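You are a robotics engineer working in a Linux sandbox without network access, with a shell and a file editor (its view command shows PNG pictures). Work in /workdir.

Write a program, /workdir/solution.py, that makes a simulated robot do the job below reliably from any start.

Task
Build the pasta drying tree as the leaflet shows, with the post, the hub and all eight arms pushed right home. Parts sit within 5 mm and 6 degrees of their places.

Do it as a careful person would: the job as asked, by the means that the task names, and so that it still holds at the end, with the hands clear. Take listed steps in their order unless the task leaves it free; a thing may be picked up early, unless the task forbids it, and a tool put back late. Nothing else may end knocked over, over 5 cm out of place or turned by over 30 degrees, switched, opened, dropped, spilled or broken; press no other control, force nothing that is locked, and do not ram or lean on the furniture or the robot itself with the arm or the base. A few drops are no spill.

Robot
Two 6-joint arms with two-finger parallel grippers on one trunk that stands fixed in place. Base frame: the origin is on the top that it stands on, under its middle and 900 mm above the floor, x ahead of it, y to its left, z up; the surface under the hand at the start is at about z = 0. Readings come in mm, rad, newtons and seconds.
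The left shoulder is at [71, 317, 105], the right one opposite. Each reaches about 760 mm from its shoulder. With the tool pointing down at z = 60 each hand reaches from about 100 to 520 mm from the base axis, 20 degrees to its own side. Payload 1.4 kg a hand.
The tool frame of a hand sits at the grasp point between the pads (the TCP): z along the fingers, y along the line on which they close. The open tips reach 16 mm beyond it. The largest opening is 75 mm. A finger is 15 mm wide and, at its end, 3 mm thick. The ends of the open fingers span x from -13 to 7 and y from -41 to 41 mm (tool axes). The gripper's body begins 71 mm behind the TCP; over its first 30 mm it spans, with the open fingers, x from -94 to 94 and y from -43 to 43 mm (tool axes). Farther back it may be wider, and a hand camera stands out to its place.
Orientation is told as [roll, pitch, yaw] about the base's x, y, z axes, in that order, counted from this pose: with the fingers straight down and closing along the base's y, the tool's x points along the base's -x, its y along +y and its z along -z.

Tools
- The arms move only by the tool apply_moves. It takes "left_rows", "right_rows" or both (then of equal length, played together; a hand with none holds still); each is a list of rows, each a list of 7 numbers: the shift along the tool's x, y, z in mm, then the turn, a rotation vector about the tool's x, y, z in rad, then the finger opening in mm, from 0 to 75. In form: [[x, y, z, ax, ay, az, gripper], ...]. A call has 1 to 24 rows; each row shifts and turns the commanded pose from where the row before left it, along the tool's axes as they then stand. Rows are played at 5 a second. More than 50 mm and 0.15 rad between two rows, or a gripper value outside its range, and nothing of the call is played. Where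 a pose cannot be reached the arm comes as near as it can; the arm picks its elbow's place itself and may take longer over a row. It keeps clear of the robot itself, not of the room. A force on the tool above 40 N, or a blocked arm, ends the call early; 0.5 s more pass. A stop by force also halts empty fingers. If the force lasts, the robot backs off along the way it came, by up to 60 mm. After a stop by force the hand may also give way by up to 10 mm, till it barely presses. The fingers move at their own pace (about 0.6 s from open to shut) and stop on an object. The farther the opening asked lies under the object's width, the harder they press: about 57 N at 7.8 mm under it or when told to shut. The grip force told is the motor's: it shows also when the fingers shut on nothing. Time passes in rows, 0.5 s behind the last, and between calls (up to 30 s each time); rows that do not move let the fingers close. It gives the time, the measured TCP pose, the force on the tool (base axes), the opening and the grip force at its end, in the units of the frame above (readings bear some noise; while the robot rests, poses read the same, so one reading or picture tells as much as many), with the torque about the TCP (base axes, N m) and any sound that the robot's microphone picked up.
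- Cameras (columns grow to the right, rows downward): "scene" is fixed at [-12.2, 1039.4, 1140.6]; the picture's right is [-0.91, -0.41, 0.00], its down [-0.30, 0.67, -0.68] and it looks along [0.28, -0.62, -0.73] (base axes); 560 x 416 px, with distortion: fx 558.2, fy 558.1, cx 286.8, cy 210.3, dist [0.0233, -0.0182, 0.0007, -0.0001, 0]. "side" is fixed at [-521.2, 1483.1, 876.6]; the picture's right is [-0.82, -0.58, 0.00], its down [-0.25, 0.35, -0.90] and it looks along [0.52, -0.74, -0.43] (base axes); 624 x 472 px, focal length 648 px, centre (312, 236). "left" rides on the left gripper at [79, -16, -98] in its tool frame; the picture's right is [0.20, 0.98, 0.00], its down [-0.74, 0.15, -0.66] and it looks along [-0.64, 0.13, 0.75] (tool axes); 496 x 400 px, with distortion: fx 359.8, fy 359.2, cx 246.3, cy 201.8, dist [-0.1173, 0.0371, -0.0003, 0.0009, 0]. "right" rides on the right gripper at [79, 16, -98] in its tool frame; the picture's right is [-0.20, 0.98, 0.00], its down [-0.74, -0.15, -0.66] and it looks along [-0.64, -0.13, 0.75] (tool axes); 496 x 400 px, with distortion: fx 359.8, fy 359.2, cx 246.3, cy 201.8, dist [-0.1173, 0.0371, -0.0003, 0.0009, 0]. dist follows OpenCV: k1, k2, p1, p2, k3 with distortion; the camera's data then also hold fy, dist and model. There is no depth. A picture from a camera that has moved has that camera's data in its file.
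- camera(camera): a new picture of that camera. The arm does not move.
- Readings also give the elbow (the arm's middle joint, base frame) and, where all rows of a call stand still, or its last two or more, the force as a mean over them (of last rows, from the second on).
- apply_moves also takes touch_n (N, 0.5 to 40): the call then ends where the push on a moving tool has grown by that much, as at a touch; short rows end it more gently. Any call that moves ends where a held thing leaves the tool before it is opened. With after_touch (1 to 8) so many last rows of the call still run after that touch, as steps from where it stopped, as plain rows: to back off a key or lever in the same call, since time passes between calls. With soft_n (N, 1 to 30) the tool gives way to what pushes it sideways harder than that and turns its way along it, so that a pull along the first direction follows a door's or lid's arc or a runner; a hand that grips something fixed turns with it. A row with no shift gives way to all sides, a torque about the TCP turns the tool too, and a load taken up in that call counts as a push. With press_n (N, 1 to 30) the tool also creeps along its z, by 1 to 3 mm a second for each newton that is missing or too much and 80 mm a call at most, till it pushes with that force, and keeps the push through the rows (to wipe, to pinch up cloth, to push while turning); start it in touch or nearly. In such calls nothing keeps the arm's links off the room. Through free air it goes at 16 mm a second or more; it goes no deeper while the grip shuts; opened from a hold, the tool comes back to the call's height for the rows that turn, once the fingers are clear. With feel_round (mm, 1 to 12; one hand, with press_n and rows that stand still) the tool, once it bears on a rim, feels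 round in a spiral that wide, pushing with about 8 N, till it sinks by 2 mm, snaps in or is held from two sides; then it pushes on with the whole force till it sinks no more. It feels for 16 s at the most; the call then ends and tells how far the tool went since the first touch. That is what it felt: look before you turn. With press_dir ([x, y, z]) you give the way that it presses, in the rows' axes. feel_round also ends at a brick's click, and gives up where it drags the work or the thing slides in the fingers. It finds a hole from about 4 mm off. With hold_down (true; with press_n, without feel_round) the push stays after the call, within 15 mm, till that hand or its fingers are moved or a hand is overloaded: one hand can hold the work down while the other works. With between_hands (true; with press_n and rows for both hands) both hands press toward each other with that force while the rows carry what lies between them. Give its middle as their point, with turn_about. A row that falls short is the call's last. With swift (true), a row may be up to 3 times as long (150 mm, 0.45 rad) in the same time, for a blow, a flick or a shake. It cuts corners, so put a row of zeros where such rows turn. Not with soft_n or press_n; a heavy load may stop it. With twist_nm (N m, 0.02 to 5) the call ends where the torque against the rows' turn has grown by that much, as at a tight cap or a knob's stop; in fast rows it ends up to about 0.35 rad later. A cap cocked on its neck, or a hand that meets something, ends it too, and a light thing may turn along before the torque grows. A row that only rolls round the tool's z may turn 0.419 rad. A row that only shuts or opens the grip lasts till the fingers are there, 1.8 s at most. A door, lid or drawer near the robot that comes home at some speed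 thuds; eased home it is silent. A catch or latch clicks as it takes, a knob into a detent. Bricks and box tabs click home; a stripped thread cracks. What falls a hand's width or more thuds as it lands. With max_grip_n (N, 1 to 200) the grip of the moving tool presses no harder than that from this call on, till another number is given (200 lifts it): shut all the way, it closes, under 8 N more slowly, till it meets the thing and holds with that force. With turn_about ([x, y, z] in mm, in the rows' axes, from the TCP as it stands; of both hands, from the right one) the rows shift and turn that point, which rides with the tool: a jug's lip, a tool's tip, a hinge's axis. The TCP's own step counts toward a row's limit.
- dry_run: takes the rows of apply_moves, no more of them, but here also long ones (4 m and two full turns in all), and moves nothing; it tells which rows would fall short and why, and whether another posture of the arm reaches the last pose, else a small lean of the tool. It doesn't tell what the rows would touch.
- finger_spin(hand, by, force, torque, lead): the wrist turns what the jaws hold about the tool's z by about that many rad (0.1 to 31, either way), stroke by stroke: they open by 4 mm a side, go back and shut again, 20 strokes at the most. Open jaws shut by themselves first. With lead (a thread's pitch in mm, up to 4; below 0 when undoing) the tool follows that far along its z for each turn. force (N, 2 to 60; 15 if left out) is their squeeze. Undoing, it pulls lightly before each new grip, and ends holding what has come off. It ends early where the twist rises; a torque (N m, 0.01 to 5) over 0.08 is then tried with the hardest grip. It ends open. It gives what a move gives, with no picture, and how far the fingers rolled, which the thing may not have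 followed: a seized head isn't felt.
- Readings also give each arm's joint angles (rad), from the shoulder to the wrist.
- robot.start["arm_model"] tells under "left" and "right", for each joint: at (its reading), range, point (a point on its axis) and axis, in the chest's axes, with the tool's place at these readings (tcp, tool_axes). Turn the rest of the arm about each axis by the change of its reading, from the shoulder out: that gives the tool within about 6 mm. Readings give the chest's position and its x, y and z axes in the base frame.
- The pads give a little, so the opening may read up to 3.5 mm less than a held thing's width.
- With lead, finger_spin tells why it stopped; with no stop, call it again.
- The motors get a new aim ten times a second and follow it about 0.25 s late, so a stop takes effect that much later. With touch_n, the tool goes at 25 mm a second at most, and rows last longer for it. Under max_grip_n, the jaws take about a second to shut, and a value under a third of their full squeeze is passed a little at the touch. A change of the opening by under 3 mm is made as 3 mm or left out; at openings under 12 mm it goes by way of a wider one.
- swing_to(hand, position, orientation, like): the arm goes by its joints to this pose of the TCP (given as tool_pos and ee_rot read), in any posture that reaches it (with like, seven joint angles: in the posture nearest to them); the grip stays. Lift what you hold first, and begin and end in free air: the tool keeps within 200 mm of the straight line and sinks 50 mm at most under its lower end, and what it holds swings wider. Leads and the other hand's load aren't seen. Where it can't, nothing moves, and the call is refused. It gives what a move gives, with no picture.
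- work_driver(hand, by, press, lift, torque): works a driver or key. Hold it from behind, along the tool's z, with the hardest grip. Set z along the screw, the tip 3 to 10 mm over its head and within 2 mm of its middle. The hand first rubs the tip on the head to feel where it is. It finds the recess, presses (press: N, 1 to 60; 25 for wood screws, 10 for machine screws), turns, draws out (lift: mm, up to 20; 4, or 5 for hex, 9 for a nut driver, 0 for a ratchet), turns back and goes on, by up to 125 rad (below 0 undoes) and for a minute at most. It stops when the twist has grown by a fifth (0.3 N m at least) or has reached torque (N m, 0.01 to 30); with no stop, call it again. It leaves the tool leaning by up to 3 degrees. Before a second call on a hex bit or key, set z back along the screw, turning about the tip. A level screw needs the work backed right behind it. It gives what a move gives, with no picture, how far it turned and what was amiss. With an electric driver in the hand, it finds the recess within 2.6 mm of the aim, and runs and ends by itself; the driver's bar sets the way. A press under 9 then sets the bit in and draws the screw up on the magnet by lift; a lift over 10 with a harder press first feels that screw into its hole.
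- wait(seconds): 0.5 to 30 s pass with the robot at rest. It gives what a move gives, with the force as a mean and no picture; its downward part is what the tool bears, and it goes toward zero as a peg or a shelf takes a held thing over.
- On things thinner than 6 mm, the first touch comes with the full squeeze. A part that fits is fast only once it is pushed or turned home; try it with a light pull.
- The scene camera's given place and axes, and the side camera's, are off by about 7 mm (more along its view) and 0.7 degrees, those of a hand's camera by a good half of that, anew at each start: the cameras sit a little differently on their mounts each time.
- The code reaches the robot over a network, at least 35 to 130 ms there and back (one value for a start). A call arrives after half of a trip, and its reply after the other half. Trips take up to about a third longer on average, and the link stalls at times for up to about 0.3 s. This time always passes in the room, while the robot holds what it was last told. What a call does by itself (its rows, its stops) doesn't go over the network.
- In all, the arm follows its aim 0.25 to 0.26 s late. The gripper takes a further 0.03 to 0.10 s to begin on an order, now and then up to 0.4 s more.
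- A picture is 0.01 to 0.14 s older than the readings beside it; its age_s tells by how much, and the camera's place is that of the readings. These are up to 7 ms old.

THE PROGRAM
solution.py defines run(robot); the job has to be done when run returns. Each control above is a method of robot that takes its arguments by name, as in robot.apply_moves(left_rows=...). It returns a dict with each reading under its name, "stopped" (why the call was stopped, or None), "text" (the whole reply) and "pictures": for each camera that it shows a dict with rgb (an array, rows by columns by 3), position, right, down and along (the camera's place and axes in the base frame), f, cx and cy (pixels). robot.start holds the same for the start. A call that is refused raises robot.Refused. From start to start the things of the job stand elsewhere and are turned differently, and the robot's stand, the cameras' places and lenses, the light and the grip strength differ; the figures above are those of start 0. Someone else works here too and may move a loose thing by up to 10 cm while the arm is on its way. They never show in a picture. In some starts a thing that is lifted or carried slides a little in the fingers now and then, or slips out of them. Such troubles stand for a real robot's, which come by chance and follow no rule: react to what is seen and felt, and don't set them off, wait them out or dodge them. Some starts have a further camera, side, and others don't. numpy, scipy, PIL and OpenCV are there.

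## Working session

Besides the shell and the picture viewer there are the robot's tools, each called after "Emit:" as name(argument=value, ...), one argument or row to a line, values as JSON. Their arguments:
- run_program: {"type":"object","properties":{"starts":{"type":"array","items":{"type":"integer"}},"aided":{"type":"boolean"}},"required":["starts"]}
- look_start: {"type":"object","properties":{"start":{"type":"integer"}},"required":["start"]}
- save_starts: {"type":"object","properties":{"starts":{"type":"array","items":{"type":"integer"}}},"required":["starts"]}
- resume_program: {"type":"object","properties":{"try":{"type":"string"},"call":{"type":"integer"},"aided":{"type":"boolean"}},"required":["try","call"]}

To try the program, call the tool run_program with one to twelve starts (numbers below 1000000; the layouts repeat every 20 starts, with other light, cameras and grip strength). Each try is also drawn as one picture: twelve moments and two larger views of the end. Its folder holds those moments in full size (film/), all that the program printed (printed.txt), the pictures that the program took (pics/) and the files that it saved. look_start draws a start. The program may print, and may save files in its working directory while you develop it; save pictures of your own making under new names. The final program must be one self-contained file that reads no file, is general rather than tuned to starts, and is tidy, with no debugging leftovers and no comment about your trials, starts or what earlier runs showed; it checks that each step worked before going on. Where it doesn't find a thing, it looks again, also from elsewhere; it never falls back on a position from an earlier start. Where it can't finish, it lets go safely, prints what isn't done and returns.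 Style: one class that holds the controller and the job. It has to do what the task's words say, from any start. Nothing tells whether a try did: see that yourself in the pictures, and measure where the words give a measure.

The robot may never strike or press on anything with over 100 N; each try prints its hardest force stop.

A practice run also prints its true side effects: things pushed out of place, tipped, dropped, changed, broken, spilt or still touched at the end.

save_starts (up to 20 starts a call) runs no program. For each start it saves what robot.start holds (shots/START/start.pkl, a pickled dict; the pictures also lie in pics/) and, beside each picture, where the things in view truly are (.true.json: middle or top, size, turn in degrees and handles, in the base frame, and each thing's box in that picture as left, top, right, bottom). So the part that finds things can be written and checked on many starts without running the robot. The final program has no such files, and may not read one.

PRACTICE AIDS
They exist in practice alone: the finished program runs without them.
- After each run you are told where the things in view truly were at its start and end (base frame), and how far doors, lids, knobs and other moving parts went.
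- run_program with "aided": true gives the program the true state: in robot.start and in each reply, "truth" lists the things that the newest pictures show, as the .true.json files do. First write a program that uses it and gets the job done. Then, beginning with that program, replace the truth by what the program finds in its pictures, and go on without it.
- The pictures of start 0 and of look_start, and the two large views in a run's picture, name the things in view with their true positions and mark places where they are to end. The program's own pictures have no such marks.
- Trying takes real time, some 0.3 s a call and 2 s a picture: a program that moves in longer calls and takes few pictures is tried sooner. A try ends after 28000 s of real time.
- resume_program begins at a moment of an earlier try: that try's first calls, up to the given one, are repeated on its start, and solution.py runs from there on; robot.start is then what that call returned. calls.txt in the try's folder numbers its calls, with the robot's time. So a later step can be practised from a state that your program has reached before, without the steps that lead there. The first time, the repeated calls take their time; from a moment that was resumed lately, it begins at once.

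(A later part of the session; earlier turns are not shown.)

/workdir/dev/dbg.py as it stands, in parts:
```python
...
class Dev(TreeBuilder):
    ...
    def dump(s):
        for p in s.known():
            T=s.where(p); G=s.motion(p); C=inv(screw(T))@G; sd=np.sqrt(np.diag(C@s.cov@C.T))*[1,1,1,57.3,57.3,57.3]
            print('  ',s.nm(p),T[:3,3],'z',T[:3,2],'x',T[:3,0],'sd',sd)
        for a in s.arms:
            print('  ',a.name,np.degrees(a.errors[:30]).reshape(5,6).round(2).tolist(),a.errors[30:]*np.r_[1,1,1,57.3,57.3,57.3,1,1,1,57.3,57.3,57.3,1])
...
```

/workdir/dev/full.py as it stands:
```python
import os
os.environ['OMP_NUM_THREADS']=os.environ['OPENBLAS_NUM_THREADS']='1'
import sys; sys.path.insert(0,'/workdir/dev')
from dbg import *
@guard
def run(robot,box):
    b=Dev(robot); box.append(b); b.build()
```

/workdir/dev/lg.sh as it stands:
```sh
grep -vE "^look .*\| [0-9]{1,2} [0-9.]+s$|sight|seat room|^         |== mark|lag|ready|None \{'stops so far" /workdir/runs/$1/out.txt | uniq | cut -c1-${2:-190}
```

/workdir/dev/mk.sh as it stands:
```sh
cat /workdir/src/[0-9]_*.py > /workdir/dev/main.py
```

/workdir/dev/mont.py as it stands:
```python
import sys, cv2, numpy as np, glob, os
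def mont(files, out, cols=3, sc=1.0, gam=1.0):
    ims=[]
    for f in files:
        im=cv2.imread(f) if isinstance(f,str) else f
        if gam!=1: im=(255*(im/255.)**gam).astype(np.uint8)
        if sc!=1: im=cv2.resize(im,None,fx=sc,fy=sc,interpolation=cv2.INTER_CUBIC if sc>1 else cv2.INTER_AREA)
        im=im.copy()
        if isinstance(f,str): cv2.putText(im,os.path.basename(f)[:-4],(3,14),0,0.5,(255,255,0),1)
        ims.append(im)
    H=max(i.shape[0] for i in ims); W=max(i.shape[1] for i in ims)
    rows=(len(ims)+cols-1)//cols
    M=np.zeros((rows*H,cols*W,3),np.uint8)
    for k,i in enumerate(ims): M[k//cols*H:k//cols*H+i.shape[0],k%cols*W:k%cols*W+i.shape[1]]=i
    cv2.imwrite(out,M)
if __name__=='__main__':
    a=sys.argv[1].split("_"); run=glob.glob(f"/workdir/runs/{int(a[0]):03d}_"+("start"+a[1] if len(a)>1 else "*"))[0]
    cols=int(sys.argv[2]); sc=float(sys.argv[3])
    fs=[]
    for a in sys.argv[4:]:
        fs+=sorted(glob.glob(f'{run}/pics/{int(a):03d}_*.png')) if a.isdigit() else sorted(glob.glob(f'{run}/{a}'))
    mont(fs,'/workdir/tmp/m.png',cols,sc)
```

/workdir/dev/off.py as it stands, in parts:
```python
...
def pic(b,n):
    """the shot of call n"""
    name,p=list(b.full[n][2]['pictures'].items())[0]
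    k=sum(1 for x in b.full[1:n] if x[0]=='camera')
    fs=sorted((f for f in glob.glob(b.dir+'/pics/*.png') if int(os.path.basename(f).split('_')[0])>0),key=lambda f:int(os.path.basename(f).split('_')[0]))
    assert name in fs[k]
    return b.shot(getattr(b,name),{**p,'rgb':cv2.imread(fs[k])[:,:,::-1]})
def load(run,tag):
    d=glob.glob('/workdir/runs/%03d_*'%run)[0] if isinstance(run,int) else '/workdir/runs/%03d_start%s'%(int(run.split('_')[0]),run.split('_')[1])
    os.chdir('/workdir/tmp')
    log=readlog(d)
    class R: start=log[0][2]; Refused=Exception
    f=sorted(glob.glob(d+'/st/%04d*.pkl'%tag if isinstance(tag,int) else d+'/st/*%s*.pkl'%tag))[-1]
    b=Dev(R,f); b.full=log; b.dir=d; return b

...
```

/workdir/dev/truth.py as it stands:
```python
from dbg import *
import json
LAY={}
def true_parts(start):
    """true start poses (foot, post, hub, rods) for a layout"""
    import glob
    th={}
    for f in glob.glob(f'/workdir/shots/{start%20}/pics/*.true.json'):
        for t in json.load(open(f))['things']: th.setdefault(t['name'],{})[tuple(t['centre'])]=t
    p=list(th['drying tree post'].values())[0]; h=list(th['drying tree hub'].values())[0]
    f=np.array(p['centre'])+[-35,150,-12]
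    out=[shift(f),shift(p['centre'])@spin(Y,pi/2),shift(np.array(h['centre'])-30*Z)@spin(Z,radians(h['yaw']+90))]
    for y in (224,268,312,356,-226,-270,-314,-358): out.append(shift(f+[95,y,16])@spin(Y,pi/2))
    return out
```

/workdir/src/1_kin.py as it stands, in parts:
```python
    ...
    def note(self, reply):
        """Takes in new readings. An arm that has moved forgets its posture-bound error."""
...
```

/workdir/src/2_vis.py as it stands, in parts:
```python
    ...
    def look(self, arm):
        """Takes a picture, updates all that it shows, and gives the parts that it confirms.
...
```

```bash
cd /workdir/dev; sed -i '/ends = np.vstack/d; s/^        s.bench = np.array(\[ends.*/        s.measure_bench()/' mock.py; export OMP_NUM_THREADS=1 OPENBLAS_NUM_THREADS=1; (python mock.py "[0,1]" job > ../tmp/a.txt 2>&1 &) ; python mock.py "[3,12]" job > ../tmp/b.txt 2>&1; sleep 8; cat ../tmp/a.txt ../tmp/b.txt | cut -c1-130
```

```text
job post 1 [360.  70.  20.] place 0 left [ 6.5  0.  30. ] [-1.  0.  0.] -1.0 13.3
job hub 2 [440. 365.   8.] place 1 left [ 0.  0. 53.] [ 0.76  0.1  -0.64] -0.77 35.6
job rod 7 [420.  -6.  24.] place 8 right [ 5.  0. 36.] [-0.71  0.   -0.71] 0.71 23.7
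job rod 3 [420. 444.  24.] place 4 left [5. 0. 0.] [-0.87  0.   -0.5 ] 0.87 20.5
job rod 9 [420. -94.  24.] place 2 right [ 5.  0. 36.] [-1.  0.  0.] 1.0 18.8
job rod 6 [420. 576.  24.] place 6 left [  5.   0. -12.] [-0.71  0.   -0.71] 0.71 22.3
job rod 8 [420. -50.  24.] place 9 right [ 5.  0. 24.] [-0.97  0.    0.26] -0.97 13.1
   slow route 6
job rod 4 [420. 488.  24.] place 5 left [ 5.  0. 12.] [-0.71  0.   -0.71] 0.71 21.8
job rod 5 [420. 532.  24.] place 3 left [ 5.  0. 12.] [-0.97  0.    0.26] -0.97 18.0
job rod 10 [ 420. -138.   24.] place 7 right [ 5.  0. 36.] [-0.71  0.   -0.71] 0.71 23.0
START 0 done 10 calls 259 rows 2984 looks 92 cpu 93 [365. 200.]
job post 1 [360.  20.  20.] place 0 left [  6.5   0.  -30. ] [-0.79  0.   -0.61] 0.79 18.8
job hub 2 [485. 276.   8.] place 1 left [ 0.  0. 53.] [ 0.77  0.   -0.64] -0.77 36.4
job rod 3 [420. 394.  24.] place 4 left [5. 0. 0.] [-0.87  0.   -0.5 ] 0.87 20.8
job rod 8 [ 420. -100.   24.] place 8 right [ 5.  0. 36.] [-0.71  0.   -0.71] 0.71 23.7
job rod 5 [420. 482.  24.] place 6 left [  5.   0. -12.] [-0.71  0.   -0.71] 0.71 22.3
job rod 9 [ 420. -144.   24.] place 2 right [ 5.  0. 36.] [-0.99  0.   -0.13] 0.99 18.9
job rod 7 [420. -56.  24.] place 9 right [ 5.  0. 24.] [-0.99  0.    0.13] -0.99 14.1
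   slow route 9
job rod 4 [420. 438.  24.] place 5 left [5. 0. 0.] [-0.71  0.   -0.71] 0.71 21.7
job rod 6 [420. 526.  24.] place 3 left [ 5.  0. 12.] [-0.97  0.    0.26] -0.97 18.0
job rod 10 [ 420. -188.   24.] place 7 right [ 5.  0. 36.] [-0.71  0.   -0.71] 0.71 22.9
START 1 done 10 calls 259 rows 2904 looks 92 cpu 82 [355. 190.]
job post 1 [360. 120.  20.] place 0 right [ 6.5  0.  30. ] [-0.92  0.   -0.38] -0.92 13.0
job hub 2 [387. 424.   8.] place 1 left [ 0.  0. 53.] [ 0.76  0.1  -0.64] -0.77 35.6
job rod 7 [420.  44.  24.] place 8 right [ 5.  0. 36.] [-0.71  0.   -0.71] 0.71 23.7
job rod 8 [420.   0.  24.] place 6 left [ 5.  0. 24.] [-0.71  0.   -0.71] 0.71 19.2
job rod 9 [420. -44.  24.] place 2 right [ 5.  0. 24.] [-0.99  0.   -0.13] 0.99 16.7
job rod 5 [420. 582.  24.] place 4 left [5. 0. 0.] [-0.87  0.   -0.5 ] 0.87 20.5
job rod 10 [420. -88.  24.] place 7 right [ 5.  0. 36.] [-0.71  0.   -0.71] 0.71 23.0
job rod 3 [420. 494.  24.] place 3 left [ 5.  0. 24.] [-0.97  0.    0.26] -0.97 18.5
job rod 4 [420. 538.  24.] place 9 left [5. 0. 0.] [-0.92  0.    0.38] -0.92 10.1
job rod 6 [420. 626.  24.] place 5 left [ 5.  0. 12.] [-0.71  0.   -0.71] 0.71 21.8
START 3 done 10 calls 265 rows 2998 looks 92 cpu 83 [365. 200.]
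job post 1 [310. 120.  20.] place 0 right [ 6.5  0.  15. ] [-0.92  0.   -0.38] -0.92 19.1
job hub 2 [390. 415.   8.] place 1 left [ 0.  0. 53.] [ 0.76  0.1  -0.64] -0.77 35.6
job rod 7 [370.  44.  24.] place 6 left [  5.   0. -12.] [-0.71  0.   -0.71] 0.71 22.3
job rod 8 [370.   0.  24.] place 8 right [ 5.  0. 36.] [-0.71  0.   -0.71] 0.71 23.7
job rod 4 [370. 538.  24.] place 4 left [5. 0. 0.] [-0.87  0.   -0.5 ] 0.87 20.6
job rod 6 [370. 626.  24.] place 2 left [5. 0. 0.] [-0.92  0.    0.38] -0.92 18.0
job rod 9 [370. -44.  24.] place 9 right [ 5.  0. 24.] [-0.97  0.    0.26] -0.97 10.9
job rod 10 [370. -88.  24.] place 7 right [ 5.  0. 36.] [-0.71  0.   -0.71] 0.71 23.0
job rod 3 [370. 494.  24.] place 3 left [ 5.  0. 24.] [-0.97  0.    0.26] -0.97 18.5
job rod 5 [370. 582.  24.] place 5 left [ 5.  0. 12.] [-0.71  0.   -0.71] 0.71 21.8
START 12 done 10 calls 260 rows 2985 looks 92 cpu 84 [365. 200.]
```

```bash
cd /workdir/dev; cat > seq.py <<'E'
"""replays the looks of a stretch of a run in sequence (no grasps or releases in between)"""
from off import *
run,n0,n1=sys.argv[1],int(sys.argv[2]),int(sys.argv[3])
b=load(run,n0-1)
for p in b.parts: p.__dict__.setdefault('origin',None)
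b.mark=lambda *a:None; b.spy=lambda:None
for n in range(n0,n1+1):
    name,kw,r=b.full[n]
    if name=='camera':
        s=pic(b,n); b.snap=lambda arm:s; b.base_call=n; b.look(s.arm)
    else: b.note(r)
b.dump()
E
export OMP_NUM_THREADS=1 OPENBLAS_NUM_THREADS=1; python seq.py 32_23 4 37 | cut -c1-200;  python seq.py 32_31 470 516 | cut -c1-200 | head -32
```

```text
look 4 l rod3:new rod4:new rod5:new   | 0 2.9s
look 6 l hub:new rod3:4.4 rod4:3.8 rod5:4.9   | 2 3.0s
look 9 l foot:new hub:11.2   | 4 2.0s
look 12 l foot:3.3 post:new hub:3.4   | 3 1.8s
look 16 r foot:33.1 post:29.4   | 4 2.1s
look 18 r foot:4.8 post:4.5 hub:4.4 rod6:new rod7:new   | 6 1.8s
look 21 r rod6:3.4 rod7:3.9 rod8:new rod9:new   | 1 1.5s
look 23 r rod7:2.4 rod9:1.6   | 2 1.3s
look 28 l hub:1.9 rod3:1.6 rod4:2.0 rod5:2.0 rod10:new   | 6 1.4s
look 35 r foot:2.9 post:2.5 rod8:2.6   | 6 0.8s
look 37 r foot:0.8 post:0.7 rod8:0.7   | 1 0.7s
   foot [316.98 262.61   7.74] z [0. 0. 1.] x [ 1.    0.02 -0.  ] sd [1.1  0.69 0.48 0.14 0.14 0.99]
   post [350.01 111.78  21.1 ] z [ 1.   -0.01 -0.01] x [-0.01 -0.01 -1.  ] sd [0.77 0.63 2.14 0.4  0.25 0.82]
   hub [381.74 416.04   8.27] z [-0.01 -0.    1.  ] x [ 0.92 -0.39  0.01] sd [0.38 0.4  0.81 0.33 0.31 0.54]
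   rod3 [415.52 486.1   24.89] z [ 1.   -0.02 -0.  ] x [-0.  0. -1.] sd [1.08 0.49 0.7  0.42 0.37 1.99]
   rod4 [416.2  530.26  24.87] z [ 1.   -0.02 -0.  ] x [-0. -0. -1.] sd [1.26 0.52 0.97 0.43 0.37 1.99]
   rod5 [416.79 574.36  24.95] z [ 1.   -0.02 -0.  ] x [-0.  0. -1.] sd [1.48 0.59 1.27 0.44 0.38 1.99]
   rod6 [408.49  -8.61  24.39] z [-1.    0.01  0.  ] x [-0.  0. -1.] sd [1.36 0.7  2.97 0.42 0.7  1.99]
   rod7 [408.12 -52.63  24.31] z [ 1.   -0.01  0.  ] x [ 0. -0. -1.] sd [1.37 0.72 3.28 0.42 0.56 2.  ]
   rod8 [408.9   35.25  24.47] z [-1.    0.01 -0.  ] x [ 0.  0. -1.] sd [1.19 0.72 2.66 0.44 0.51 1.96]
   rod9 [407.61 -96.73  25.21] z [ 1.   -0.01 -0.  ] x [-0.  0. -1.] sd [1.58 0.74 3.61 0.43 0.74 1.99]
   rod10 [417.46 618.55  23.81] z [ 1.   -0.02  0.01] x [ 0.01 -0.   -1.  ] sd [3.17 0.72 1.64 0.5  1.73 2.  ]
   left [[-0.56, 0.31, -1.02, -1.38, -1.04, 2.51], [0.0, 0.05, 0.02, 0.47, 0.73, 0.29], [0.0, 0.0, -0.02, 0.09, 0.18, 0.04], [-0.09, -0.04, -0.01, -0.01, -0.0, -0.02], [-0.0, -0.0, -0.0, 0.0, 0.0, 0.0
   right [[0.04, 0.11, 0.15, 4.08, -0.9, 2.17], [0.0, 0.08, 0.04, 0.46, 0.8, 0.3], [0.0, 0.0, 0.0, 0.12, 0.19, 0.05], [-0.1, -0.03, -0.02, 0.0, -0.04, -0.04], [-0.03, -0.01, -0.01, -0.03, -0.07, -0.0]
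look 470 r foot:2.3 hub:1.5 rod6:1.6 rod8:1.6 rod9:1.5   | 7 1.0s
look 472 l foot:16.6 post:16.3 hub:17.6 rod3:14.7 rod4:14.5 rod5:17.5 rod6:15.7   | 0-rod3,foot,rod6,rod4,post 49-foot 8 8.2s
look 474 r foot:7.4 rod3:6.9 rod4:6.4 rod5:7.1 rod6:7.4 rod8:6.7 rod9:6.7   | 39 1.4s
look 476 l rod3:28.5 rod4:23.2 rod6:25.4 rod7:41.8 rod8:38.4 rod9:31.6 rod10:39.4   | 2-rod6,rod7,rod8,rod9 8-foot,rod7,rod9,rod6 48-hub 9.5s
look 478 r post:29.1 hub:29.0 rod5:30.4 rod8:34.1 rod9:29.3 rod10:34.0  ABSENT ['rod7'] | 14-rod7,post,rod8 32-rod7,post,rod8 12 7.3s
look 481 l post:19.5 rod5:17.5 rod6:23.9 rod7:12.4 rod8:16.6   | 58 1.1s
look 483 r hub:18.7 rod7:20.0 rod8:16.6 rod9:19.6   | 78 1.1s
look 486 l foot:15.2 hub:17.0 rod4:16.4 rod5:15.8 rod6:20.7 rod7:17.8 rod8:18.2 rod9:18.6 rod10:16.0   | 64 0.8s
look 488 r hub:1.3 rod7:1.0 rod8:1.1 rod9:1.3   | 3 0.9s
look 490 l foot:1.1 hub:0.8 rod4:0.5 rod6:1.8 rod8:0.9 rod9:0.8   | 6 1.0s
look 493 r post:9.0 hub:8.0 rod3:8.7 rod4:8.0 rod5:8.0 rod7:7.8 rod8:8.4 rod9:9.3   | 51 0.9s
look 495 l post:1.7 hub:1.2 rod3:1.3 rod4:1.2 rod5:0.7 rod10:1.1   | 11 1.1s
look 499 r foot:2.9 post:2.5 hub:2.6 rod3:2.6 rod4:3.1 rod5:3.5 rod7:2.2 rod10:2.2   | 11 1.1s
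look 501 l foot:0.7 hub:1.0 rod3:1.3 rod4:1.4 rod6:1.5 rod7:0.8 rod8:1.2 rod9:1.6 rod10:0.9   | 11 1.1s
look 503 r post:1.3 hub:1.3 rod4:1.5 rod5:1.3 rod6:1.2 rod7:1.3 rod8:1.4 rod9:1.2 rod10:1.4   | 10 1.2s
look 505 l foot:0.2 hub:0.4 rod3:0.5 rod4:0.5 rod5:0.5 rod6:0.6 rod7:0.5 rod8:0.6 rod9:0.6 rod10:0.4   | 5 0.9s
look 507 r hub:1.9 rod7:1.7 rod8:2.0   | 4 1.0s
look 509 l foot:1.1 hub:0.9 rod4:0.9 rod5:0.6 rod6:1.0 rod7:0.9 rod8:1.1 rod9:1.1   | 4 0.9s
look 511 r post:0.6 hub:0.5 rod7:0.5 rod8:0.8 rod9:1.0   | 4 0.9s
look 513 l hub:2.0 rod3:1.8 rod4:2.0 rod6:2.2 rod7:1.8 rod8:2.1 rod10:1.8   | 6 1.3s
look 516 r post:0.8 hub:0.7 rod3:0.9 rod5:0.8 rod7:0.7 rod8:0.6 rod9:0.6 rod10:0.7   | 2 1.1s
   foot [367.21 196.14   7.82] z [ 0.01 -0.    1.  ] x [ 1.    0.05 -0.01] sd [1.87 1.76 0.54 0.23 0.23 1.53]
   post [367.74 196.02 144.23] z [0. 0. 1.] x [ 1.    0.02 -0.  ] sd [1.87 1.71 1.77 0.18 0.18 0.92]
   hub [368.28 196.39 255.19] z [0. 0. 1.] x [ 1.    0.01 -0.  ] sd [1.91 1.76 0.71 0.2  0.19 0.48]
   rod3 [291.79 267.62 278.95] z [-0.74  0.67  0.09] x [ 0.07 -0.06  1.  ] sd [0.78 1.58 2.11 0.45 0.17 0.82]
   rod4 [370.41 300.96 278.51] z [0.03 1.   0.09] x [-0.01 -0.09  1.  ] sd [0.82 1.7  1.99 0.45 0.19 1.99]
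   rod5 [264.25 192.28 279.02] z [-0.99 -0.05  0.09] x [0.09 0.   1.  ] sd [0.76 2.02 1.97 0.45 0.17 0.99]
   rod6 [441.14 271.32 279.01] z [0.69 0.72 0.09] x [-0.06 -0.07  1.  ] sd [0.84 1.88 1.72 0.45 0.2  2.05]
   rod7 [367.36  91.73 278.57] z [-0.02 -1.    0.09] x [-0.    0.09  1.  ] sd [0.79 2.44 1.85 0.45 0.17 2.87]
   rod8 [442.15 122.4  278.34] z [ 0.7  -0.71  0.09] x [-0.05  0.07  1.  ] sd [0.82 2.12 2.03 0.45 0.17 2.66]
   rod9 [473.65 195.04 278.31] z [ 1.   -0.02  0.08] x [-0.08  0.01  1.  ] sd [0.84 1.92 1.99 0.45 0.18 2.16]
   rod10 [297.98 120.71 278.87] z [-0.67 -0.74  0.09] x [0.07 0.06 1.  ] sd [0.77 2.44 1.7  0.45 0.18 1.9 ]
```

```bash
cd /workdir; sh dev/mk.sh; cp dev/full.py solution.py
```

```text
(no output)
```

Emit:
run_program(
  starts=[28,49,52,21,50,36,38,24],
  aided=true,
)

```text
start 28: the program ran to its end; ended at 1672 s after 944 calls; force stops 0; side effects: none; picture: runs/035_start28/film.png
truly, at the start (base frame, mm): drying tree post middle [310.0, 120.0, 20.0], turned -90.0 degrees; drying tree hub middle [404.0, 416.0, 38.0], turned 28.0 degrees; drying arm middle [370.0, 494.0, 24.0], turned -90.0 degrees; drying arm middle [370.0, 538.0, 24.0], turned -90.0 degrees; drying arm middle [370.0, 582.0, 24.0], turned -90.0 degrees; drying arm middle [370.0, 626.0, 24.0], turned -90.0 degrees; drying arm middle [370.0, 44.0, 24.0], turned -90.0 degrees; drying arm middle [370.0, 0.0, 24.0], turned -90.0 degrees; drying arm middle [370.0, -44.0, 24.0], turned -90.0 degrees; drying arm middle [370.0, -88.0, 24.0], turned -90.0 degrees; pasta dough piece middle [270.0, -310.0, 8.0], turned 100.0 degrees; salad spinner lid middle [608.0, -170.0, 143.0], turned to -0.0 degrees (shut 0.0, open 100.0); spinner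 basket middle [610.0, -170.0, 57.0], turned to 0.0 degrees (shut 0.0, open 360.0); salad spinner middle [619.0, -170.0, 70.0], turned -90.0 degrees; salad spinner crank middle [657.0, -170.0, 184.0], turned to 0.0 degrees (shut 0.0, open 360.0); bean cup middle [239.0, 849.0, 35.0], turned 120.0 degrees
truly, at the end (base frame, mm): drying tree post middle [355.0, 216.0, 144.0], turned -180.0 degrees; drying tree hub middle [356.0, 216.0, 284.0], turned 1.0 degrees; drying arm middle [425.0, 293.0, 277.0], turned -45.0 degrees; drying arm middle [459.0, 222.0, 277.0], turned -94.0 degrees; drying arm middle [279.0, 286.0, 277.0], turned -139.0 degrees; drying arm middle [430.0, 145.0, 278.0], turned -128.0 degrees; drying arm middle [357.0, 320.0, 277.0], turned 22.0 degrees; drying arm middle [357.0, 113.0, 277.0], turned 4.0 degrees; drying arm middle [253.0, 212.0, 277.0], turned -84.0 degrees; drying arm middle [286.0, 140.0, 277.0], turned -49.0 degrees; pasta dough piece middle [270.0, -310.0, 8.0], turned 100.0 degrees; bean cup middle [239.0, 849.0, 35.0], turned 120.0 degrees; green pastry board middle [315.0, 270.0, 12.0], turned -90.0 degrees
truly, parts that move: salad spinner lid turns from 0 (shut) to 100 (open) degrees: -0 at the start, -0 to -0 on the way, -0 at the end; spinner basket turns from 0 (shut) to 360 (open) degrees: 0 at the start, 0 to 0 on the way, 0 at the end; salad spinner crank turns from 0 (shut) to 360 (open) degrees: 0 at the start, 0 to 0 on the way, 0 at the end
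Setback: the move was stopped: out of reach.
real 1806 s, cpu 389 s

start 49: the program ran to its end; ended at 1684 s after 982 calls; force stops 0; side effects: none; picture: runs/035_start49/film.png
truly, at the start (base frame, mm): drying tree post middle [310.0, 120.0, 20.0], turned -90.0 degrees; drying tree hub middle [390.0, 415.0, 38.0], turned -90.0 degrees; drying arm middle [370.0, 494.0, 24.0], turned -90.0 degrees; drying arm middle [370.0, 538.0, 24.0], turned -90.0 degrees; drying arm middle [370.0, 582.0, 24.0], turned -90.0 degrees; drying arm middle [370.0, 626.0, 24.0], turned -90.0 degrees; drying arm middle [370.0, 44.0, 24.0], turned -90.0 degrees; drying arm middle [370.0, 0.0, 24.0], turned -90.0 degrees; drying arm middle [370.0, -44.0, 24.0], turned -90.0 degrees; drying arm middle [370.0, -88.0, 24.0], turned -90.0 degrees; pasta dough piece middle [270.0, -310.0, 8.0], turned 100.0 degrees; salad spinner lid middle [608.0, -170.0, 143.0], turned to -0.0 degrees (shut 0.0, open 100.0); spinner basket middle [610.0, -170.0, 57.0], turned to 0.0 degrees (shut 0.0, open 360.0); salad spinner middle [619.0, -170.0, 70.0], turned -90.0 degrees; salad spinner crank middle [657.0, -170.0, 184.0], turned to 0.0 degrees (shut 0.0, open 360.0); drying tree foot middle [275.0, 270.0, 21.0], turned -90.0 degrees
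truly, at the end (base frame, mm): drying tree post middle [357.0, 203.0, 144.0], turned -179.0 degrees; drying tree hub middle [357.0, 203.0, 284.0], turned -89.0 degrees; drying arm middle [430.0, 277.0, 277.0], turned -48.0 degrees; drying arm middle [254.0, 202.0, 277.0], turned -86.0 degrees; drying arm middle [281.0, 273.0, 277.0], turned -140.0 degrees; drying arm middle [360.0, 307.0, 277.0], turned 22.0 degrees; drying arm middle [460.0, 201.0, 277.0], turned -95.0 degrees; drying arm middle [361.0, 100.0, 277.0], turned 6.0 degrees; drying arm middle [431.0, 131.0, 277.0], turned -127.0 degrees; drying arm middle [288.0, 127.0, 277.0], turned -49.0 degrees; pasta dough piece middle [270.0, -310.0, 8.0], turned 100.0 degrees; green pastry board middle [315.0, 270.0, 12.0], turned -90.0 degrees; bean cup middle [239.0, 849.0, 35.0], turned 120.0 degrees; drying tree foot middle [357.0, 203.0, 21.0], turned -89.0 degrees
truly, parts that move: salad spinner lid turns from 0 (shut) to 100 (open) degrees: -0 at the start, -0 to -0 on the way, -0 at the end; spinner basket turns from 0 (shut) to 360 (open) degrees: 0 at the start, 0 to 0 on the way, 0 at the end; salad spinner crank turns from 0 (shut) to 360 (open) degrees: 0 at the start, 0 to 0 on the way, 0 at the end
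real 1777 s, cpu 414 s

start 52: the program ran to its end; ended at 1667 s after 932 calls; force stops 0; side effects: none; picture: runs/035_start52/film.png
truly, at the start (base frame, mm): drying tree post middle [310.0, 120.0, 20.0], turned -90.0 degrees; drying tree hub middle [390.0, 415.0, 38.0], turned -90.0 degrees; drying arm middle [370.0, 494.0, 24.0], turned -90.0 degrees; drying arm middle [370.0, 538.0, 24.0], turned -90.0 degrees; drying arm middle [370.0, 582.0, 24.0], turned -90.0 degrees; drying arm middle [370.0, 626.0, 24.0], turned -90.0 degrees; drying arm middle [370.0, 44.0, 24.0], turned -90.0 degrees; drying arm middle [370.0, 0.0, 24.0], turned -90.0 degrees; drying arm middle [370.0, -44.0, 24.0], turned -90.0 degrees; drying arm middle [370.0, -88.0, 24.0], turned -90.0 degrees; pasta dough piece middle [270.0, -310.0, 8.0], turned 100.0 degrees; salad spinner lid middle [608.0, -170.0, 143.0], turned to -0.0 degrees (shut 0.0, open 100.0); bean cup middle [239.0, 849.0, 35.0], turned 120.0 degrees; spinner basket middle [610.0, -170.0, 57.0], turned to 0.0 degrees (shut 0.0, open 360.0); salad spinner middle [619.0, -170.0, 70.0], turned -90.0 degrees; salad spinner crank middle [657.0, -170.0, 184.0], turned to 0.0 degrees (shut 0.0, open 360.0)
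truly, at the end (base frame, mm): drying tree post middle [394.0, 191.0, 144.0], turned -162.0 degrees; drying tree hub middle [394.0, 191.0, 284.0], turned -70.0 degrees; drying arm middle [435.0, 285.0, 277.0], turned -26.0 degrees; drying arm middle [302.0, 238.0, 277.0], turned -121.0 degrees; drying arm middle [381.0, 583.0, 24.0], turned -90.0 degrees; drying arm middle [490.0, 229.0, 277.0], turned -75.0 degrees; drying arm middle [356.0, 287.0, 277.0], turned 19.0 degrees; drying arm middle [298.0, 153.0, 277.0], turned -67.0 degrees; drying arm middle [348.0, 98.0, 277.0], turned -34.0 degrees; drying arm middle [425.0, 93.0, 277.0], turned 20.0 degrees; pasta dough piece middle [270.0, -310.0, 8.0], turned 100.0 degrees; green pastry board middle [315.0, 269.0, 12.0], turned -90.0 degrees; drying tree foot middle [394.0, 191.0, 21.0], turned -73.0 degrees
truly, parts that move: salad spinner lid turns from 0 (shut) to 100 (open) degrees: -0 at the start, -0 to -0 on the way, -0 at the end; spinner basket turns from 0 (shut) to 360 (open) degrees: 0 at the start, 0 to 0 on the way, 0 at the end; salad spinner crank turns from 0 (shut) to 360 (open) degrees: 0 at the start, 0 to 0 on the way, 0 at the end
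Setback: the rod sits badly in the fingers.
Setback: the rod and its place are not seen well enough.
Setback: the left arm is at a joint limit.
Setback: the rod sits badly in the fingers.
Setback: the left arm is at a joint limit.
Setback: the rod sits badly in the fingers.
Setback: no hand can bring the rod to its place.
Setback: no hand can bring the rod to its place.
Setback: no hand can bring the rod to its place.
Setback: no hand can bring the rod to its place.
Setback: no hand can bring the rod to its place.
Setback: no hand can bring the rod to its place.
Setback: no hand can bring the rod to its place.
Setback: no hand can bring the rod to its place.
real 1975 s, cpu 437 s

start 21: the program ran to its end; ended at 1360 s after 830 calls; force stops 0; side effects: none; picture: runs/035_start21/film.png
truly, at the start (base frame, mm): drying tree post middle [360.0, 20.0, 20.0], turned -90.0 degrees; drying tree hub middle [485.0, 276.0, 38.0], turned 10.0 degrees; drying arm middle [420.0, 394.0, 24.0], turned -90.0 degrees; drying arm middle [420.0, 438.0, 24.0], turned -90.0 degrees; drying arm middle [420.0, 482.0, 24.0], turned -90.0 degrees; drying arm middle [420.0, 526.0, 24.0], turned -90.0 degrees; drying arm middle [420.0, -56.0, 24.0], turned -90.0 degrees; drying arm middle [420.0, -100.0, 24.0], turned -90.0 degrees; drying arm middle [420.0, -144.0, 24.0], turned -90.0 degrees; drying arm middle [420.0, -188.0, 24.0], turned -90.0 degrees; green pastry board middle [365.0, 170.0, 12.0], turned -90.0 degrees; drying tree foot middle [325.0, 170.0, 21.0], turned -90.0 degrees; pasta dough piece middle [320.0, -410.0, 8.0], turned 100.0 degrees; drying tree leaflet middle [640.0, 250.0, 133.0], turned -90.0 degrees; salad spinner lid middle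 [658.0, -270.0, 143.0], turned to -0.0 degrees (shut 0.0, open 100.0); spinner basket middle [660.0, -270.0, 57.0], turned to 0.0 degrees (shut 0.0, open 360.0)
truly, at the end (base frame, mm): drying tree post middle [355.0, 190.0, 144.0], turned -1.0 degrees; drying tree hub middle [355.0, 190.0, 284.0], turned -1.0 degrees; drying arm middle [252.0, 194.0, 277.0], turned -90.0 degrees; drying arm middle [281.0, 261.0, 277.0], turned -141.0 degrees; drying arm middle [359.0, 293.0, 277.0], turned 22.0 degrees; drying arm middle [428.0, 263.0, 278.0], turned -48.0 degrees; drying arm middle [427.0, 115.0, 277.0], turned -129.0 degrees; drying arm middle [459.0, 189.0, 277.0], turned -113.0 degrees; drying arm middle [283.0, 116.0, 277.0], turned -52.0 degrees; drying arm middle [351.0, 87.0, 277.0], turned 21.0 degrees; pasta dough piece middle [320.0, -410.0, 8.0], turned 100.0 degrees; bean cup middle [289.0, 749.0, 35.0], turned 120.0 degrees
truly, parts that move: salad spinner lid turns from 0 (shut) to 100 (open) degrees: -0 at the start, -0 to -0 on the way, -0 at the end; spinner basket turns from 0 (shut) to 360 (open) degrees: 0 at the start, 0 to 0 on the way, 0 at the end; salad spinner crank turns from 0 (shut) to 360 (open) degrees: 0 at the start, 0 to 0 on the way, 0 at the end; middle bench drawer slides from 0 (shut) to 330 (open) mm: 0 at the start, 0 to 0 on the way, 0 at the end; citrus press lever turns from 0 (shut) to 85 (open) degrees: -0 at the start, -0 to -0 on the way, -0 at the end; citrus press ram slides from 0 (shut) to 45 (open) mm: 0 at the start, 0 to 0 on the way, 0 at the end
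Setback: the post and its place are not seen well enough.
real 1472 s, cpu 306 s

start 50: the program ran to its end; ended at 1343 s after 811 calls; force stops 0; side effects: none; picture: runs/035_start50/film.png
truly, at the start (base frame, mm): drying tree post middle [360.0, 20.0, 20.0], turned -90.0 degrees; drying tree hub middle [464.0, 318.0, 38.0], turned -102.0 degrees; drying arm middle [420.0, 394.0, 24.0], turned -90.0 degrees; drying arm middle [420.0, 438.0, 24.0], turned -90.0 degrees; drying arm middle [420.0, 482.0, 24.0], turned -90.0 degrees; drying arm middle [420.0, 526.0, 24.0], turned -90.0 degrees; drying arm middle [420.0, -56.0, 24.0], turned -90.0 degrees; drying arm middle [420.0, -100.0, 24.0], turned -90.0 degrees; drying arm middle [420.0, -144.0, 24.0], turned -90.0 degrees; drying arm middle [420.0, -188.0, 24.0], turned -90.0 degrees; green pastry board middle [365.0, 170.0, 12.0], turned -90.0 degrees; drying tree foot middle [325.0, 170.0, 21.0], turned -90.0 degrees; pasta dough piece middle [320.0, -410.0, 8.0], turned 100.0 degrees; drying tree leaflet middle [640.0, 250.0, 133.0], turned -90.0 degrees; salad spinner lid middle [658.0, -270.0, 143.0], turned to -0.0 degrees (shut 0.0, open 100.0); spinner basket middle [660.0, -270.0, 57.0], turned to 0.0 degrees (shut 0.0, open 360.0)
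truly, at the end (base frame, mm): drying tree post middle [362.0, 183.0, 144.0], turned -1.0 degrees; drying tree hub middle [362.0, 183.0, 284.0], turned -91.0 degrees; drying arm middle [259.0, 188.0, 277.0], turned -90.0 degrees; drying arm middle [289.0, 256.0, 277.0], turned -142.0 degrees; drying arm middle [364.0, 286.0, 277.0], turned 22.0 degrees; drying arm middle [436.0, 255.0, 278.0], turned -48.0 degrees; drying arm middle [433.0, 108.0, 277.0], turned -129.0 degrees; drying arm middle [290.0, 109.0, 277.0], turned -51.0 degrees; drying arm middle [465.0, 185.0, 277.0], turned 115.0 degrees; drying arm middle [360.0, 80.0, 277.0], turned 23.0 degrees; pasta dough piece middle [320.0, -410.0, 8.0], turned 100.0 degrees; bean cup middle [289.0, 749.0, 35.0], turned 120.0 degrees; drying tree foot middle [362.0, 183.0, 21.0], turned -90.0 degrees
truly, parts that move: salad spinner lid turns from 0 (shut) to 100 (open) degrees: -0 at the start, -0 to -0 on the way, -0 at the end; spinner basket turns from 0 (shut) to 360 (open) degrees: 0 at the start, 0 to 0 on the way, 0 at the end; salad spinner crank turns from 0 (shut) to 360 (open) degrees: 0 at the start, 0 to 0 on the way, 0 at the end
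Setback: the rod does not come into line.
real 1471 s, cpu 304 s

start 36: the program ran to its end; ended at 1279 s after 761 calls; force stops 0; side effects: none; picture: runs/035_start36/film.png
truly, at the start (base frame, mm): drying tree post middle [360.0, 120.0, 20.0], turned -90.0 degrees; drying tree hub middle [464.0, 416.0, 38.0], turned 160.0 degrees; drying arm middle [420.0, 494.0, 24.0], turned -90.0 degrees; drying arm middle [420.0, 538.0, 24.0], turned -90.0 degrees; drying arm middle [420.0, 582.0, 24.0], turned -90.0 degrees; drying arm middle [420.0, 626.0, 24.0], turned -90.0 degrees; drying arm middle [420.0, 44.0, 24.0], turned -90.0 degrees; drying arm middle [420.0, 0.0, 24.0], turned -90.0 degrees; drying arm middle [420.0, -44.0, 24.0], turned -90.0 degrees; drying arm middle [420.0, -88.0, 24.0], turned -90.0 degrees; pasta dough piece middle [320.0, -310.0, 8.0], turned 100.0 degrees; bean cup middle [289.0, 849.0, 35.0], turned 120.0 degrees; salad spinner lid middle [658.0, -170.0, 143.0], turned to -0.0 degrees (shut 0.0, open 100.0); spinner basket middle [660.0, -170.0, 57.0], turned to 0.0 degrees (shut 0.0, open 360.0); salad spinner middle [669.0, -170.0, 70.0], turned -90.0 degrees; salad spinner crank middle [707.0, -170.0, 184.0], turned to 0.0 degrees (shut 0.0, open 360.0)
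truly, at the end (base frame, mm): drying tree post middle [368.0, 195.0, 144.0], turned 180.0 degrees; drying tree hub middle [368.0, 196.0, 284.0], turned 180.0 degrees; drying arm middle [471.0, 198.0, 277.0], turned -95.0 degrees; drying arm middle [295.0, 268.0, 277.0], turned -138.0 degrees; drying arm middle [441.0, 269.0, 278.0], turned -47.0 degrees; drying arm middle [371.0, 299.0, 277.0], turned 22.0 degrees; drying arm middle [368.0, 93.0, 277.0], turned 3.0 degrees; drying arm middle [265.0, 197.0, 277.0], turned -90.0 degrees; drying arm middle [439.0, 121.0, 277.0], turned -129.0 degrees; drying arm middle [297.0, 121.0, 277.0], turned -50.0 degrees; pasta dough piece middle [320.0, -310.0, 8.0], turned 100.0 degrees; green pastry board middle [365.0, 270.0, 12.0], turned -90.0 degrees; bean cup middle [289.0, 849.0, 35.0], turned 120.0 degrees; drying tree foot middle [368.0, 196.0, 21.0], turned -90.0 degrees
truly, parts that move: salad spinner lid turns from 0 (shut) to 100 (open) degrees: -0 at the start, -0 to -0 on the way, -0 at the end; spinner basket turns from 0 (shut) to 360 (open) degrees: 0 at the start, 0 to 0 on the way, 0 at the end; salad spinner crank turns from 0 (shut) to 360 (open) degrees: 0 at the start, 0 to 0 on the way, 0 at the end
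real 1396 s, cpu 306 s

start 38: the program ran to its end; ended at 1484 s after 868 calls; force stops 0; side effects: none; picture: runs/035_start38/film.png
truly, at the start (base frame, mm): drying tree post middle [360.0, 120.0, 20.0], turned -90.0 degrees; drying tree hub middle [482.0, 429.0, 38.0], turned -12.0 degrees; drying arm middle [420.0, 494.0, 24.0], turned -90.0 degrees; drying arm middle [420.0, 538.0, 24.0], turned -90.0 degrees; drying arm middle [420.0, 582.0, 24.0], turned -90.0 degrees; drying arm middle [420.0, 626.0, 24.0], turned -90.0 degrees; drying arm middle [420.0, 44.0, 24.0], turned -90.0 degrees; drying arm middle [420.0, 0.0, 24.0], turned -90.0 degrees; drying arm middle [420.0, -44.0, 24.0], turned -90.0 degrees; drying arm middle [420.0, -88.0, 24.0], turned -90.0 degrees; pasta dough piece middle [320.0, -310.0, 8.0], turned 100.0 degrees; salad spinner lid middle [658.0, -170.0, 143.0], turned to -0.0 degrees (shut 0.0, open 100.0); spinner basket middle [660.0, -170.0, 57.0], turned to 0.0 degrees (shut 0.0, open 360.0); salad spinner middle [669.0, -170.0, 70.0], turned -90.0 degrees; salad spinner crank middle [707.0, -170.0, 184.0], turned to 0.0 degrees (shut 0.0, open 360.0); drying tree foot middle [325.0, 270.0, 21.0], turned -90.0 degrees
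truly, at the end (base frame, mm): drying tree post middle [365.0, 220.0, 144.0], turned -91.0 degrees; drying tree hub middle [365.0, 219.0, 284.0], turned -2.0 degrees; drying arm middle [441.0, 289.0, 277.0], turned -49.0 degrees; drying arm middle [468.0, 215.0, 277.0], turned -96.0 degrees; drying arm middle [288.0, 151.0, 277.0], turned -46.0 degrees; drying arm middle [295.0, 295.0, 277.0], turned -144.0 degrees; drying arm middle [372.0, 322.0, 277.0], turned 20.0 degrees; drying arm middle [360.0, 116.0, 277.0], turned 4.0 degrees; drying arm middle [262.0, 219.0, 277.0], turned -88.0 degrees; drying arm middle [438.0, 147.0, 277.0], turned -158.0 degrees; pasta dough piece middle [320.0, -310.0, 8.0], turned 100.0 degrees; bean cup middle [289.0, 849.0, 35.0], turned 120.0 degrees; green pastry board middle [365.0, 270.0, 12.0], turned -90.0 degrees; drying tree foot middle [365.0, 220.0, 21.0], turned -91.0 degrees
truly, parts that move: salad spinner lid turns from 0 (shut) to 100 (open) degrees: -0 at the start, -0 to -0 on the way, -0 at the end; spinner basket turns from 0 (shut) to 360 (open) degrees: 0 at the start, 0 to 0 on the way, 0 at the end; salad spinner crank turns from 0 (shut) to 360 (open) degrees: 0 at the start, 0 to 0 on the way, 0 at the end
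real 1611 s, cpu 336 s

start 24: the program ran to its end; ended at 1385 s after 842 calls; force stops 0; side effects: none; picture: runs/035_start24/film.png
truly, at the start (base frame, mm): drying tree post middle [360.0, 70.0, 20.0], turned -90.0 degrees; drying tree hub middle [468.0, 355.0, 38.0], turned 105.0 degrees; drying arm middle [420.0, 444.0, 24.0], turned -90.0 degrees; drying arm middle [420.0, 488.0, 24.0], turned -90.0 degrees; drying arm middle [420.0, 532.0, 24.0], turned -90.0 degrees; drying arm middle [420.0, 576.0, 24.0], turned -90.0 degrees; drying arm middle [420.0, -6.0, 24.0], turned -90.0 degrees; drying arm middle [420.0, -50.0, 24.0], turned -90.0 degrees; drying arm middle [420.0, -94.0, 24.0], turned -90.0 degrees; drying arm middle [420.0, -138.0, 24.0], turned -90.0 degrees; pasta dough piece middle [320.0, -360.0, 8.0], turned 100.0 degrees; bean cup middle [289.0, 799.0, 35.0], turned 120.0 degrees; salad spinner lid middle [658.0, -220.0, 143.0], turned to -0.0 degrees (shut 0.0, open 100.0); spinner basket middle [660.0, -220.0, 57.0], turned to 0.0 degrees (shut 0.0, open 360.0); salad spinner middle [669.0, -220.0, 70.0], turned -90.0 degrees; salad spinner crank middle [707.0, -220.0, 184.0], turned to 0.0 degrees (shut 0.0, open 360.0)
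truly, at the end (base frame, mm): drying tree post middle [364.0, 194.0, 144.0], turned -89.0 degrees; drying tree hub middle [364.0, 194.0, 284.0], turned 91.0 degrees; drying arm middle [289.0, 265.0, 277.0], turned -137.0 degrees; drying arm middle [365.0, 297.0, 277.0], turned 23.0 degrees; drying arm middle [467.0, 198.0, 277.0], turned -95.0 degrees; drying arm middle [436.0, 268.0, 278.0], turned -47.0 degrees; drying arm middle [261.0, 195.0, 277.0], turned -88.0 degrees; drying arm middle [438.0, 123.0, 277.0], turned -126.0 degrees; drying arm middle [363.0, 91.0, 277.0], turned 23.0 degrees; drying arm middle [294.0, 118.0, 277.0], turned -50.0 degrees; pasta dough piece middle [320.0, -360.0, 8.0], turned 100.0 degrees; bean cup middle [289.0, 799.0, 35.0], turned 120.0 degrees; green pastry board middle [365.0, 220.0, 12.0], turned -90.0 degrees; drying tree foot middle [364.0, 194.0, 21.0], turned -89.0 degrees
truly, parts that move: salad spinner lid turns from 0 (shut) to 100 (open) degrees: -0 at the start, -0 to -0 on the way, -0 at the end; spinner basket turns from 0 (shut) to 360 (open) degrees: 0 at the start, 0 to 0 on the way, 0 at the end; salad spinner crank turns from 0 (shut) to 360 (open) degrees: 0 at the start, 0 to 0 on the way, 0 at the end
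Setback: the move was stopped: stopped in row 8 (left hand): the held thing left the tool; the commanded pose is now the measured one.
real 1491 s, cpu 321 s
```

```bash
cd /workdir; sh dev/lg.sh 035_start52 170 | head -90
```

```text
job post 1 [304.95 128.56  20.88] place 0 right [ 6.5  0.  15. ] [-0.92  0.   -0.38] -0.92 19.5
   TRUE new place drying tree foot [368.0, 196.0, 21.0] -89.0 0
   inspect 0 2 1.0 0.72 0
job hub 2 [382.14 425.26   8.42] place 1 left [ 0.  0. 53.] [ 0.77  0.   -0.64] -0.77 41.4
look 78 l hub:0.6 rod4:0.7  ABSENT ['rod3'] | 4-rod3 0-rod3 1.8s
   socket 0.03739811030094867
   inspect 1 1 0.8 0.67 0
job rod 6 [366.11  54.14  24.  ] place 4 left [ 5.  0. 12.] [-1.  0.  0.] -1.0 20.4
   inspect 4 2 1.3 0.79 0
job rod 7 [366.81   9.89  23.92] place 6 left [  5.   0. -12.] [-0.71  0.   -0.71] 0.71 22.1
   inspect 6 2 0.2 0.51 0
job rod 9 [368.28 -78.03  23.89] place 8 right [ 5.  0. 36.] [-0.71  0.   -0.71] 0.71 23.7
   inspect 8 3 1.0 0.7 0
job rod 10 [359.05 636.38  26.26] place 2 left [  5.   0. -12.] [-0.97  0.    0.26] -0.97 20.9
   inspect 2 3 3.0 0.67 0
job again rod 2 left 15.234551875979271
   inspect 2 2 0.7 0.55 0
job rod 8 [367.33 -34.24  24.25] place 7 right [ 5.  0. 36.] [-0.71  0.   -0.71] 0.71 23.2
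look 345 l post:1.9 hub:2.1 rod6:1.4 rod7:2.4 rod8:3.3 rod10:2.5   | 58-rod7 2 2.4s
   inspect 7 2 0.9 0.46 0
job rod 4 [361.05 504.53  24.89] place 3 left [ 5.  0. 24.] [-0.99  0.    0.13] -0.99 19.6
   inspect 3 2 1.1 0.49 0
job rod 3 [360.41 548.91  25.01] place 5 left [5. 0. 0.] [-0.71  0.   -0.71] 0.71 22.9
look 440 l foot:0.4 hub:2.5 rod3:3.0 rod4:3.4 rod6:2.7 rod7:2.4 rod8:3.8 rod9:2.8 rod10:2.7   | 12-rod4,rod8 9-rod4,rod8 7 5.4s
   inspect 5 3 0.7 0.74 0
job rod 5 [359.69 593.1   25.18] place 9 left [5. 0. 0.] [-0.92  0.    0.38] -0.92 10.6
look 460 r hub:9.9 rod3:10.6 rod4:10.5 rod5:2.8 rod7:10.8 rod8:10.1 rod9:11.7 rod10:10.4   | 80-rod4,rod9 21-rod9 17 6.4s
look 462 r foot:3.8 post:3.8 hub:6.0 rod5:4.1 rod8:7.5 rod9:3.5 rod10:5.1   | 60-foot,rod10,post 43-foot 10 8.9s
look 470 r post:6.9 hub:8.5 rod3:4.1 rod5:6.2 rod6:7.6 rod7:8.1 rod8:12.2 rod9:14.0 rod10:13.3   | 39-post,hub,rod10 70-post,rod5 14 5.7s
   TRUE new place drying tree foot [379.0, 194.0, 21.0] -85.0 0
Setback: the rod sits badly in the fingers.
job rod 5 [359.87 592.82  25.7 ] place 9 left [  5.   0. -12.] [-0.92  0.    0.38] -0.92 6.1
   TRUE new place drying tree foot [390.0, 197.0, 21.0] -82.0 0
look 513 r post:1.1 hub:2.3 rod3:3.5 rod5:3.4 rod6:3.7 rod7:4.7 rod8:2.2 rod9:2.4 rod10:11.1   | 42-rod6,rod7 34-rod6,rod7 8 6.2s
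Setback: the rod and its place are not seen well enough.
look 528 r hub:1.4 rod5:0.8 rod9:2.9 rod10:5.7   | 6-rod10 10 3.2s
look 530 r foot:1.8 post:2.1 rod3:2.9 rod4:5.0 rod5:2.6 rod7:2.6 rod8:2.1 rod9:1.6 rod10:3.0   | 12-rod4 3 3.0s
Setback: the left arm is at a joint limit.
Setback: the rod sits badly in the fingers.
job rod 5 [362.44 593.53  25.81] place 9 left [  5.   0. -12.] [-0.92  0.    0.38] -0.92 4.3
look 561 r post:4.9 hub:4.9 rod5:10.4 rod7:20.2 rod8:20.8 rod9:19.9 rod10:14.9   | 15-rod8,rod9,post 28-rod8,rod9,post 15 8.9s
look 564 r post:2.6 hub:3.2 rod3:3.2 rod5:1.1 rod6:3.6 rod7:4.5 rod8:3.3 rod9:1.8   | 10-rod3 7 3.0s
Setback: the left arm is at a joint limit.
   TRUE new place drying arm [381.0, 583.0, 24.0] -90.0 90
Setback: the rod sits badly in the fingers.
Setback: no hand can bring the rod to its place.
Not home: 1 x rod.
```

```bash
cd /workdir; awk '/job rod 5/{f=1} f' runs/035_start52/out.txt | cut -c1-170 | head -64; python dev/mont.py 35_52 3 0.6 'ov/04[5-7]*.jpg'
```

```text
job rod 5 [359.69 593.1   25.18] place 9 left [5. 0. 0.] [-0.92  0.    0.38] -0.92 10.6
look 447 l rod5:1.2   | 2 0.5s
look 449 l rod5:0.2   | 0 0.4s
look 454 l rod5:0.8   | 0 0.4s
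   seat room 6.233303290118791
look 457 l rod5:0.1   | 6 0.6s
look 460 r hub:9.9 rod3:10.6 rod4:10.5 rod5:2.8 rod7:10.8 rod8:10.1 rod9:11.7 rod10:10.4   | 80-rod4,rod9 21-rod9 17 6.4s
   sight [0.46 0.76 0.46] 1 1.27 [ 3.62 -1.84 39.37]
look 462 r foot:3.8 post:3.8 hub:6.0 rod5:4.1 rod8:7.5 rod9:3.5 rod10:5.1   | 60-foot,rod10,post 43-foot 10 8.9s
   sight [ 0.86  0.44 -0.28] 2 1.65 [ 1.22 -3.83 38.35]
look 464 r post:6.4 hub:6.2 rod5:7.0 rod10:8.1   | 33 1.2s
   sight [0.08 1.   0.03] 3 1.28 [ 2.52 -1.88 40.5 ]
look 467 r post:3.1 hub:4.5 rod3:5.2 rod5:5.8 rod6:4.7 rod7:6.5 rod8:4.5 rod9:4.3 rod10:5.1   | 37 1.1s
   sight [0.77 0.29 0.57] 4 0.62 [ 2.75  0.16 40.74]
look 470 r post:6.9 hub:8.5 rod3:4.1 rod5:6.2 rod6:7.6 rod7:8.1 rod8:12.2 rod9:14.0 rod10:13.3   | 39-post,hub,rod10 70-post,rod5 14 5.7s
   TRUE new place drying tree foot [379.0, 194.0, 21.0] -85.0 0
look 471 l rod5:1.1 rod9:1.7   | 15 0.6s
   ready [ 0.62  0.24 25.02]
         hub [380. 194. 284.] yaw -84.0 tilt 0 | r128.0 dz-1 az-44 tilt97
   lag [-5.05  0.32 26.52] [-1.88 -0.19  9.96] True True
         hub [366. 205. 285.] yaw -85.0 tilt 4 | r124.4 dz0 az-37 tilt99
   lag [-0.95  1.73 19.62] [-0.32 -0.19  5.16] True True
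         hub [369. 205. 285.] yaw -84.0 tilt 5 | r116.2 dz1 az-38 tilt97
   seat room -1.8767175355972228
look 487 l rod5:1.1   | 2 0.4s
look 492 l rod5:0.7   | 0 0.3s
Setback: the rod sits badly in the fingers.
== mark 493 job t 1368.8
job rod 5 [359.87 592.82  25.7 ] place 9 left [  5.   0. -12.] [-0.92  0.    0.38] -0.92 6.1
look 496 l rod5:0.9   | 4 0.7s
look 498 l rod5:6.0   | 2 0.5s
look 503 l rod5:0.7   | 0 0.5s
   seat room 9.658351434836517
look 506 l rod5:0.2   | 0 0.8s
   TRUE new place drying tree foot [390.0, 197.0, 21.0] -82.0 0
look 509 r hub:15.9 rod3:10.4 rod5:4.0 rod7:14.9 rod8:17.9 rod9:19.9 rod10:14.8   | 37 1.2s
   sight [0.27 0.87 0.4 ] 1 1.77 [ 3.36 16.53 40.55]
look 511 r hub:1.2 rod5:2.2 rod6:3.8 rod8:1.7 rod9:2.3 rod10:9.8   | 48 1.1s
   sight [ 0.78  0.54 -0.31] 2 1.0 [ 1.88 19.39 41.95]
look 513 r post:1.1 hub:2.3 rod3:3.5 rod5:3.4 rod6:3.7 rod7:4.7 rod8:2.2 rod9:2.4 rod10:11.1   | 42-rod6,rod7 34-rod6,rod7 8 6.2s
   sight [0.77 0.29 0.57] 3 1.87 [ 1.67 20.56 42.52]
look 515 r foot:6.5 post:4.7 hub:3.6 rod3:5.9 rod5:1.9 rod8:3.0   | 19 1.0s
   sight [ 0.05  0.99 -0.11] 4 1.51 [ 2.   19.95 43.17]
look 517 r post:1.4 hub:1.1 rod3:0.8 rod4:1.1 rod5:2.8 rod7:0.7 rod8:1.5 rod9:1.0 rod10:1.5   | 18 1.2s
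   sight [0.27 0.74 0.62] 5 1.18 [ 1.69 18.41 42.92]
look 520 r post:1.6 hub:1.4 rod3:1.2 rod5:1.6 rod9:1.2 rod10:2.3   | 7 1.2s
   sight [ 0.72  0.62 -0.31] 6 1.14 [ 1.52 18.63 42.53]
Setback: the rod and its place are not seen well enough.
== mark 521 job t 1459.5
   seat room 5.764479265255979
look 525 l rod5:0.1   | 0 0.6s
look 528 r hub:1.4 rod5:0.8 rod9:2.9 rod10:5.7   | 6-rod10 10 3.2s
   sight [0.48 0.88 0.05] 1 2.13 [ 3.93  3.69 42.24]
look 530 r foot:1.8 post:2.1 rod3:2.9 rod4:5.0 rod5:2.6 rod7:2.6 rod8:2.1 rod9:1.6 rod10:3.0   | 12-rod4 3 3.0s
   sight [ 0.84  0.4  -0.36] 1 1.52 [ 4.13  1.88 41.32]
look 532 r post:0.9 hub:0.8 rod3:3.0 rod5:10.5 rod7:2.4 rod8:1.3 rod9:1.2 rod10:1.3   | 39 1.2s
   sight [0.72 0.4  0.57] 2 0.34 [ 3.83  1.61 30.3 ]
Setback: the left arm is at a joint limit.
== mark 533 job t 1505.3
   seat room -1.62277049468306
look 539 l rod5:4.8   | 5 0.5s
look 544 l rod5:0.5   | 0 0.6s
Setback: the rod sits badly in the fingers.
== mark 545 job t 1539.7
```

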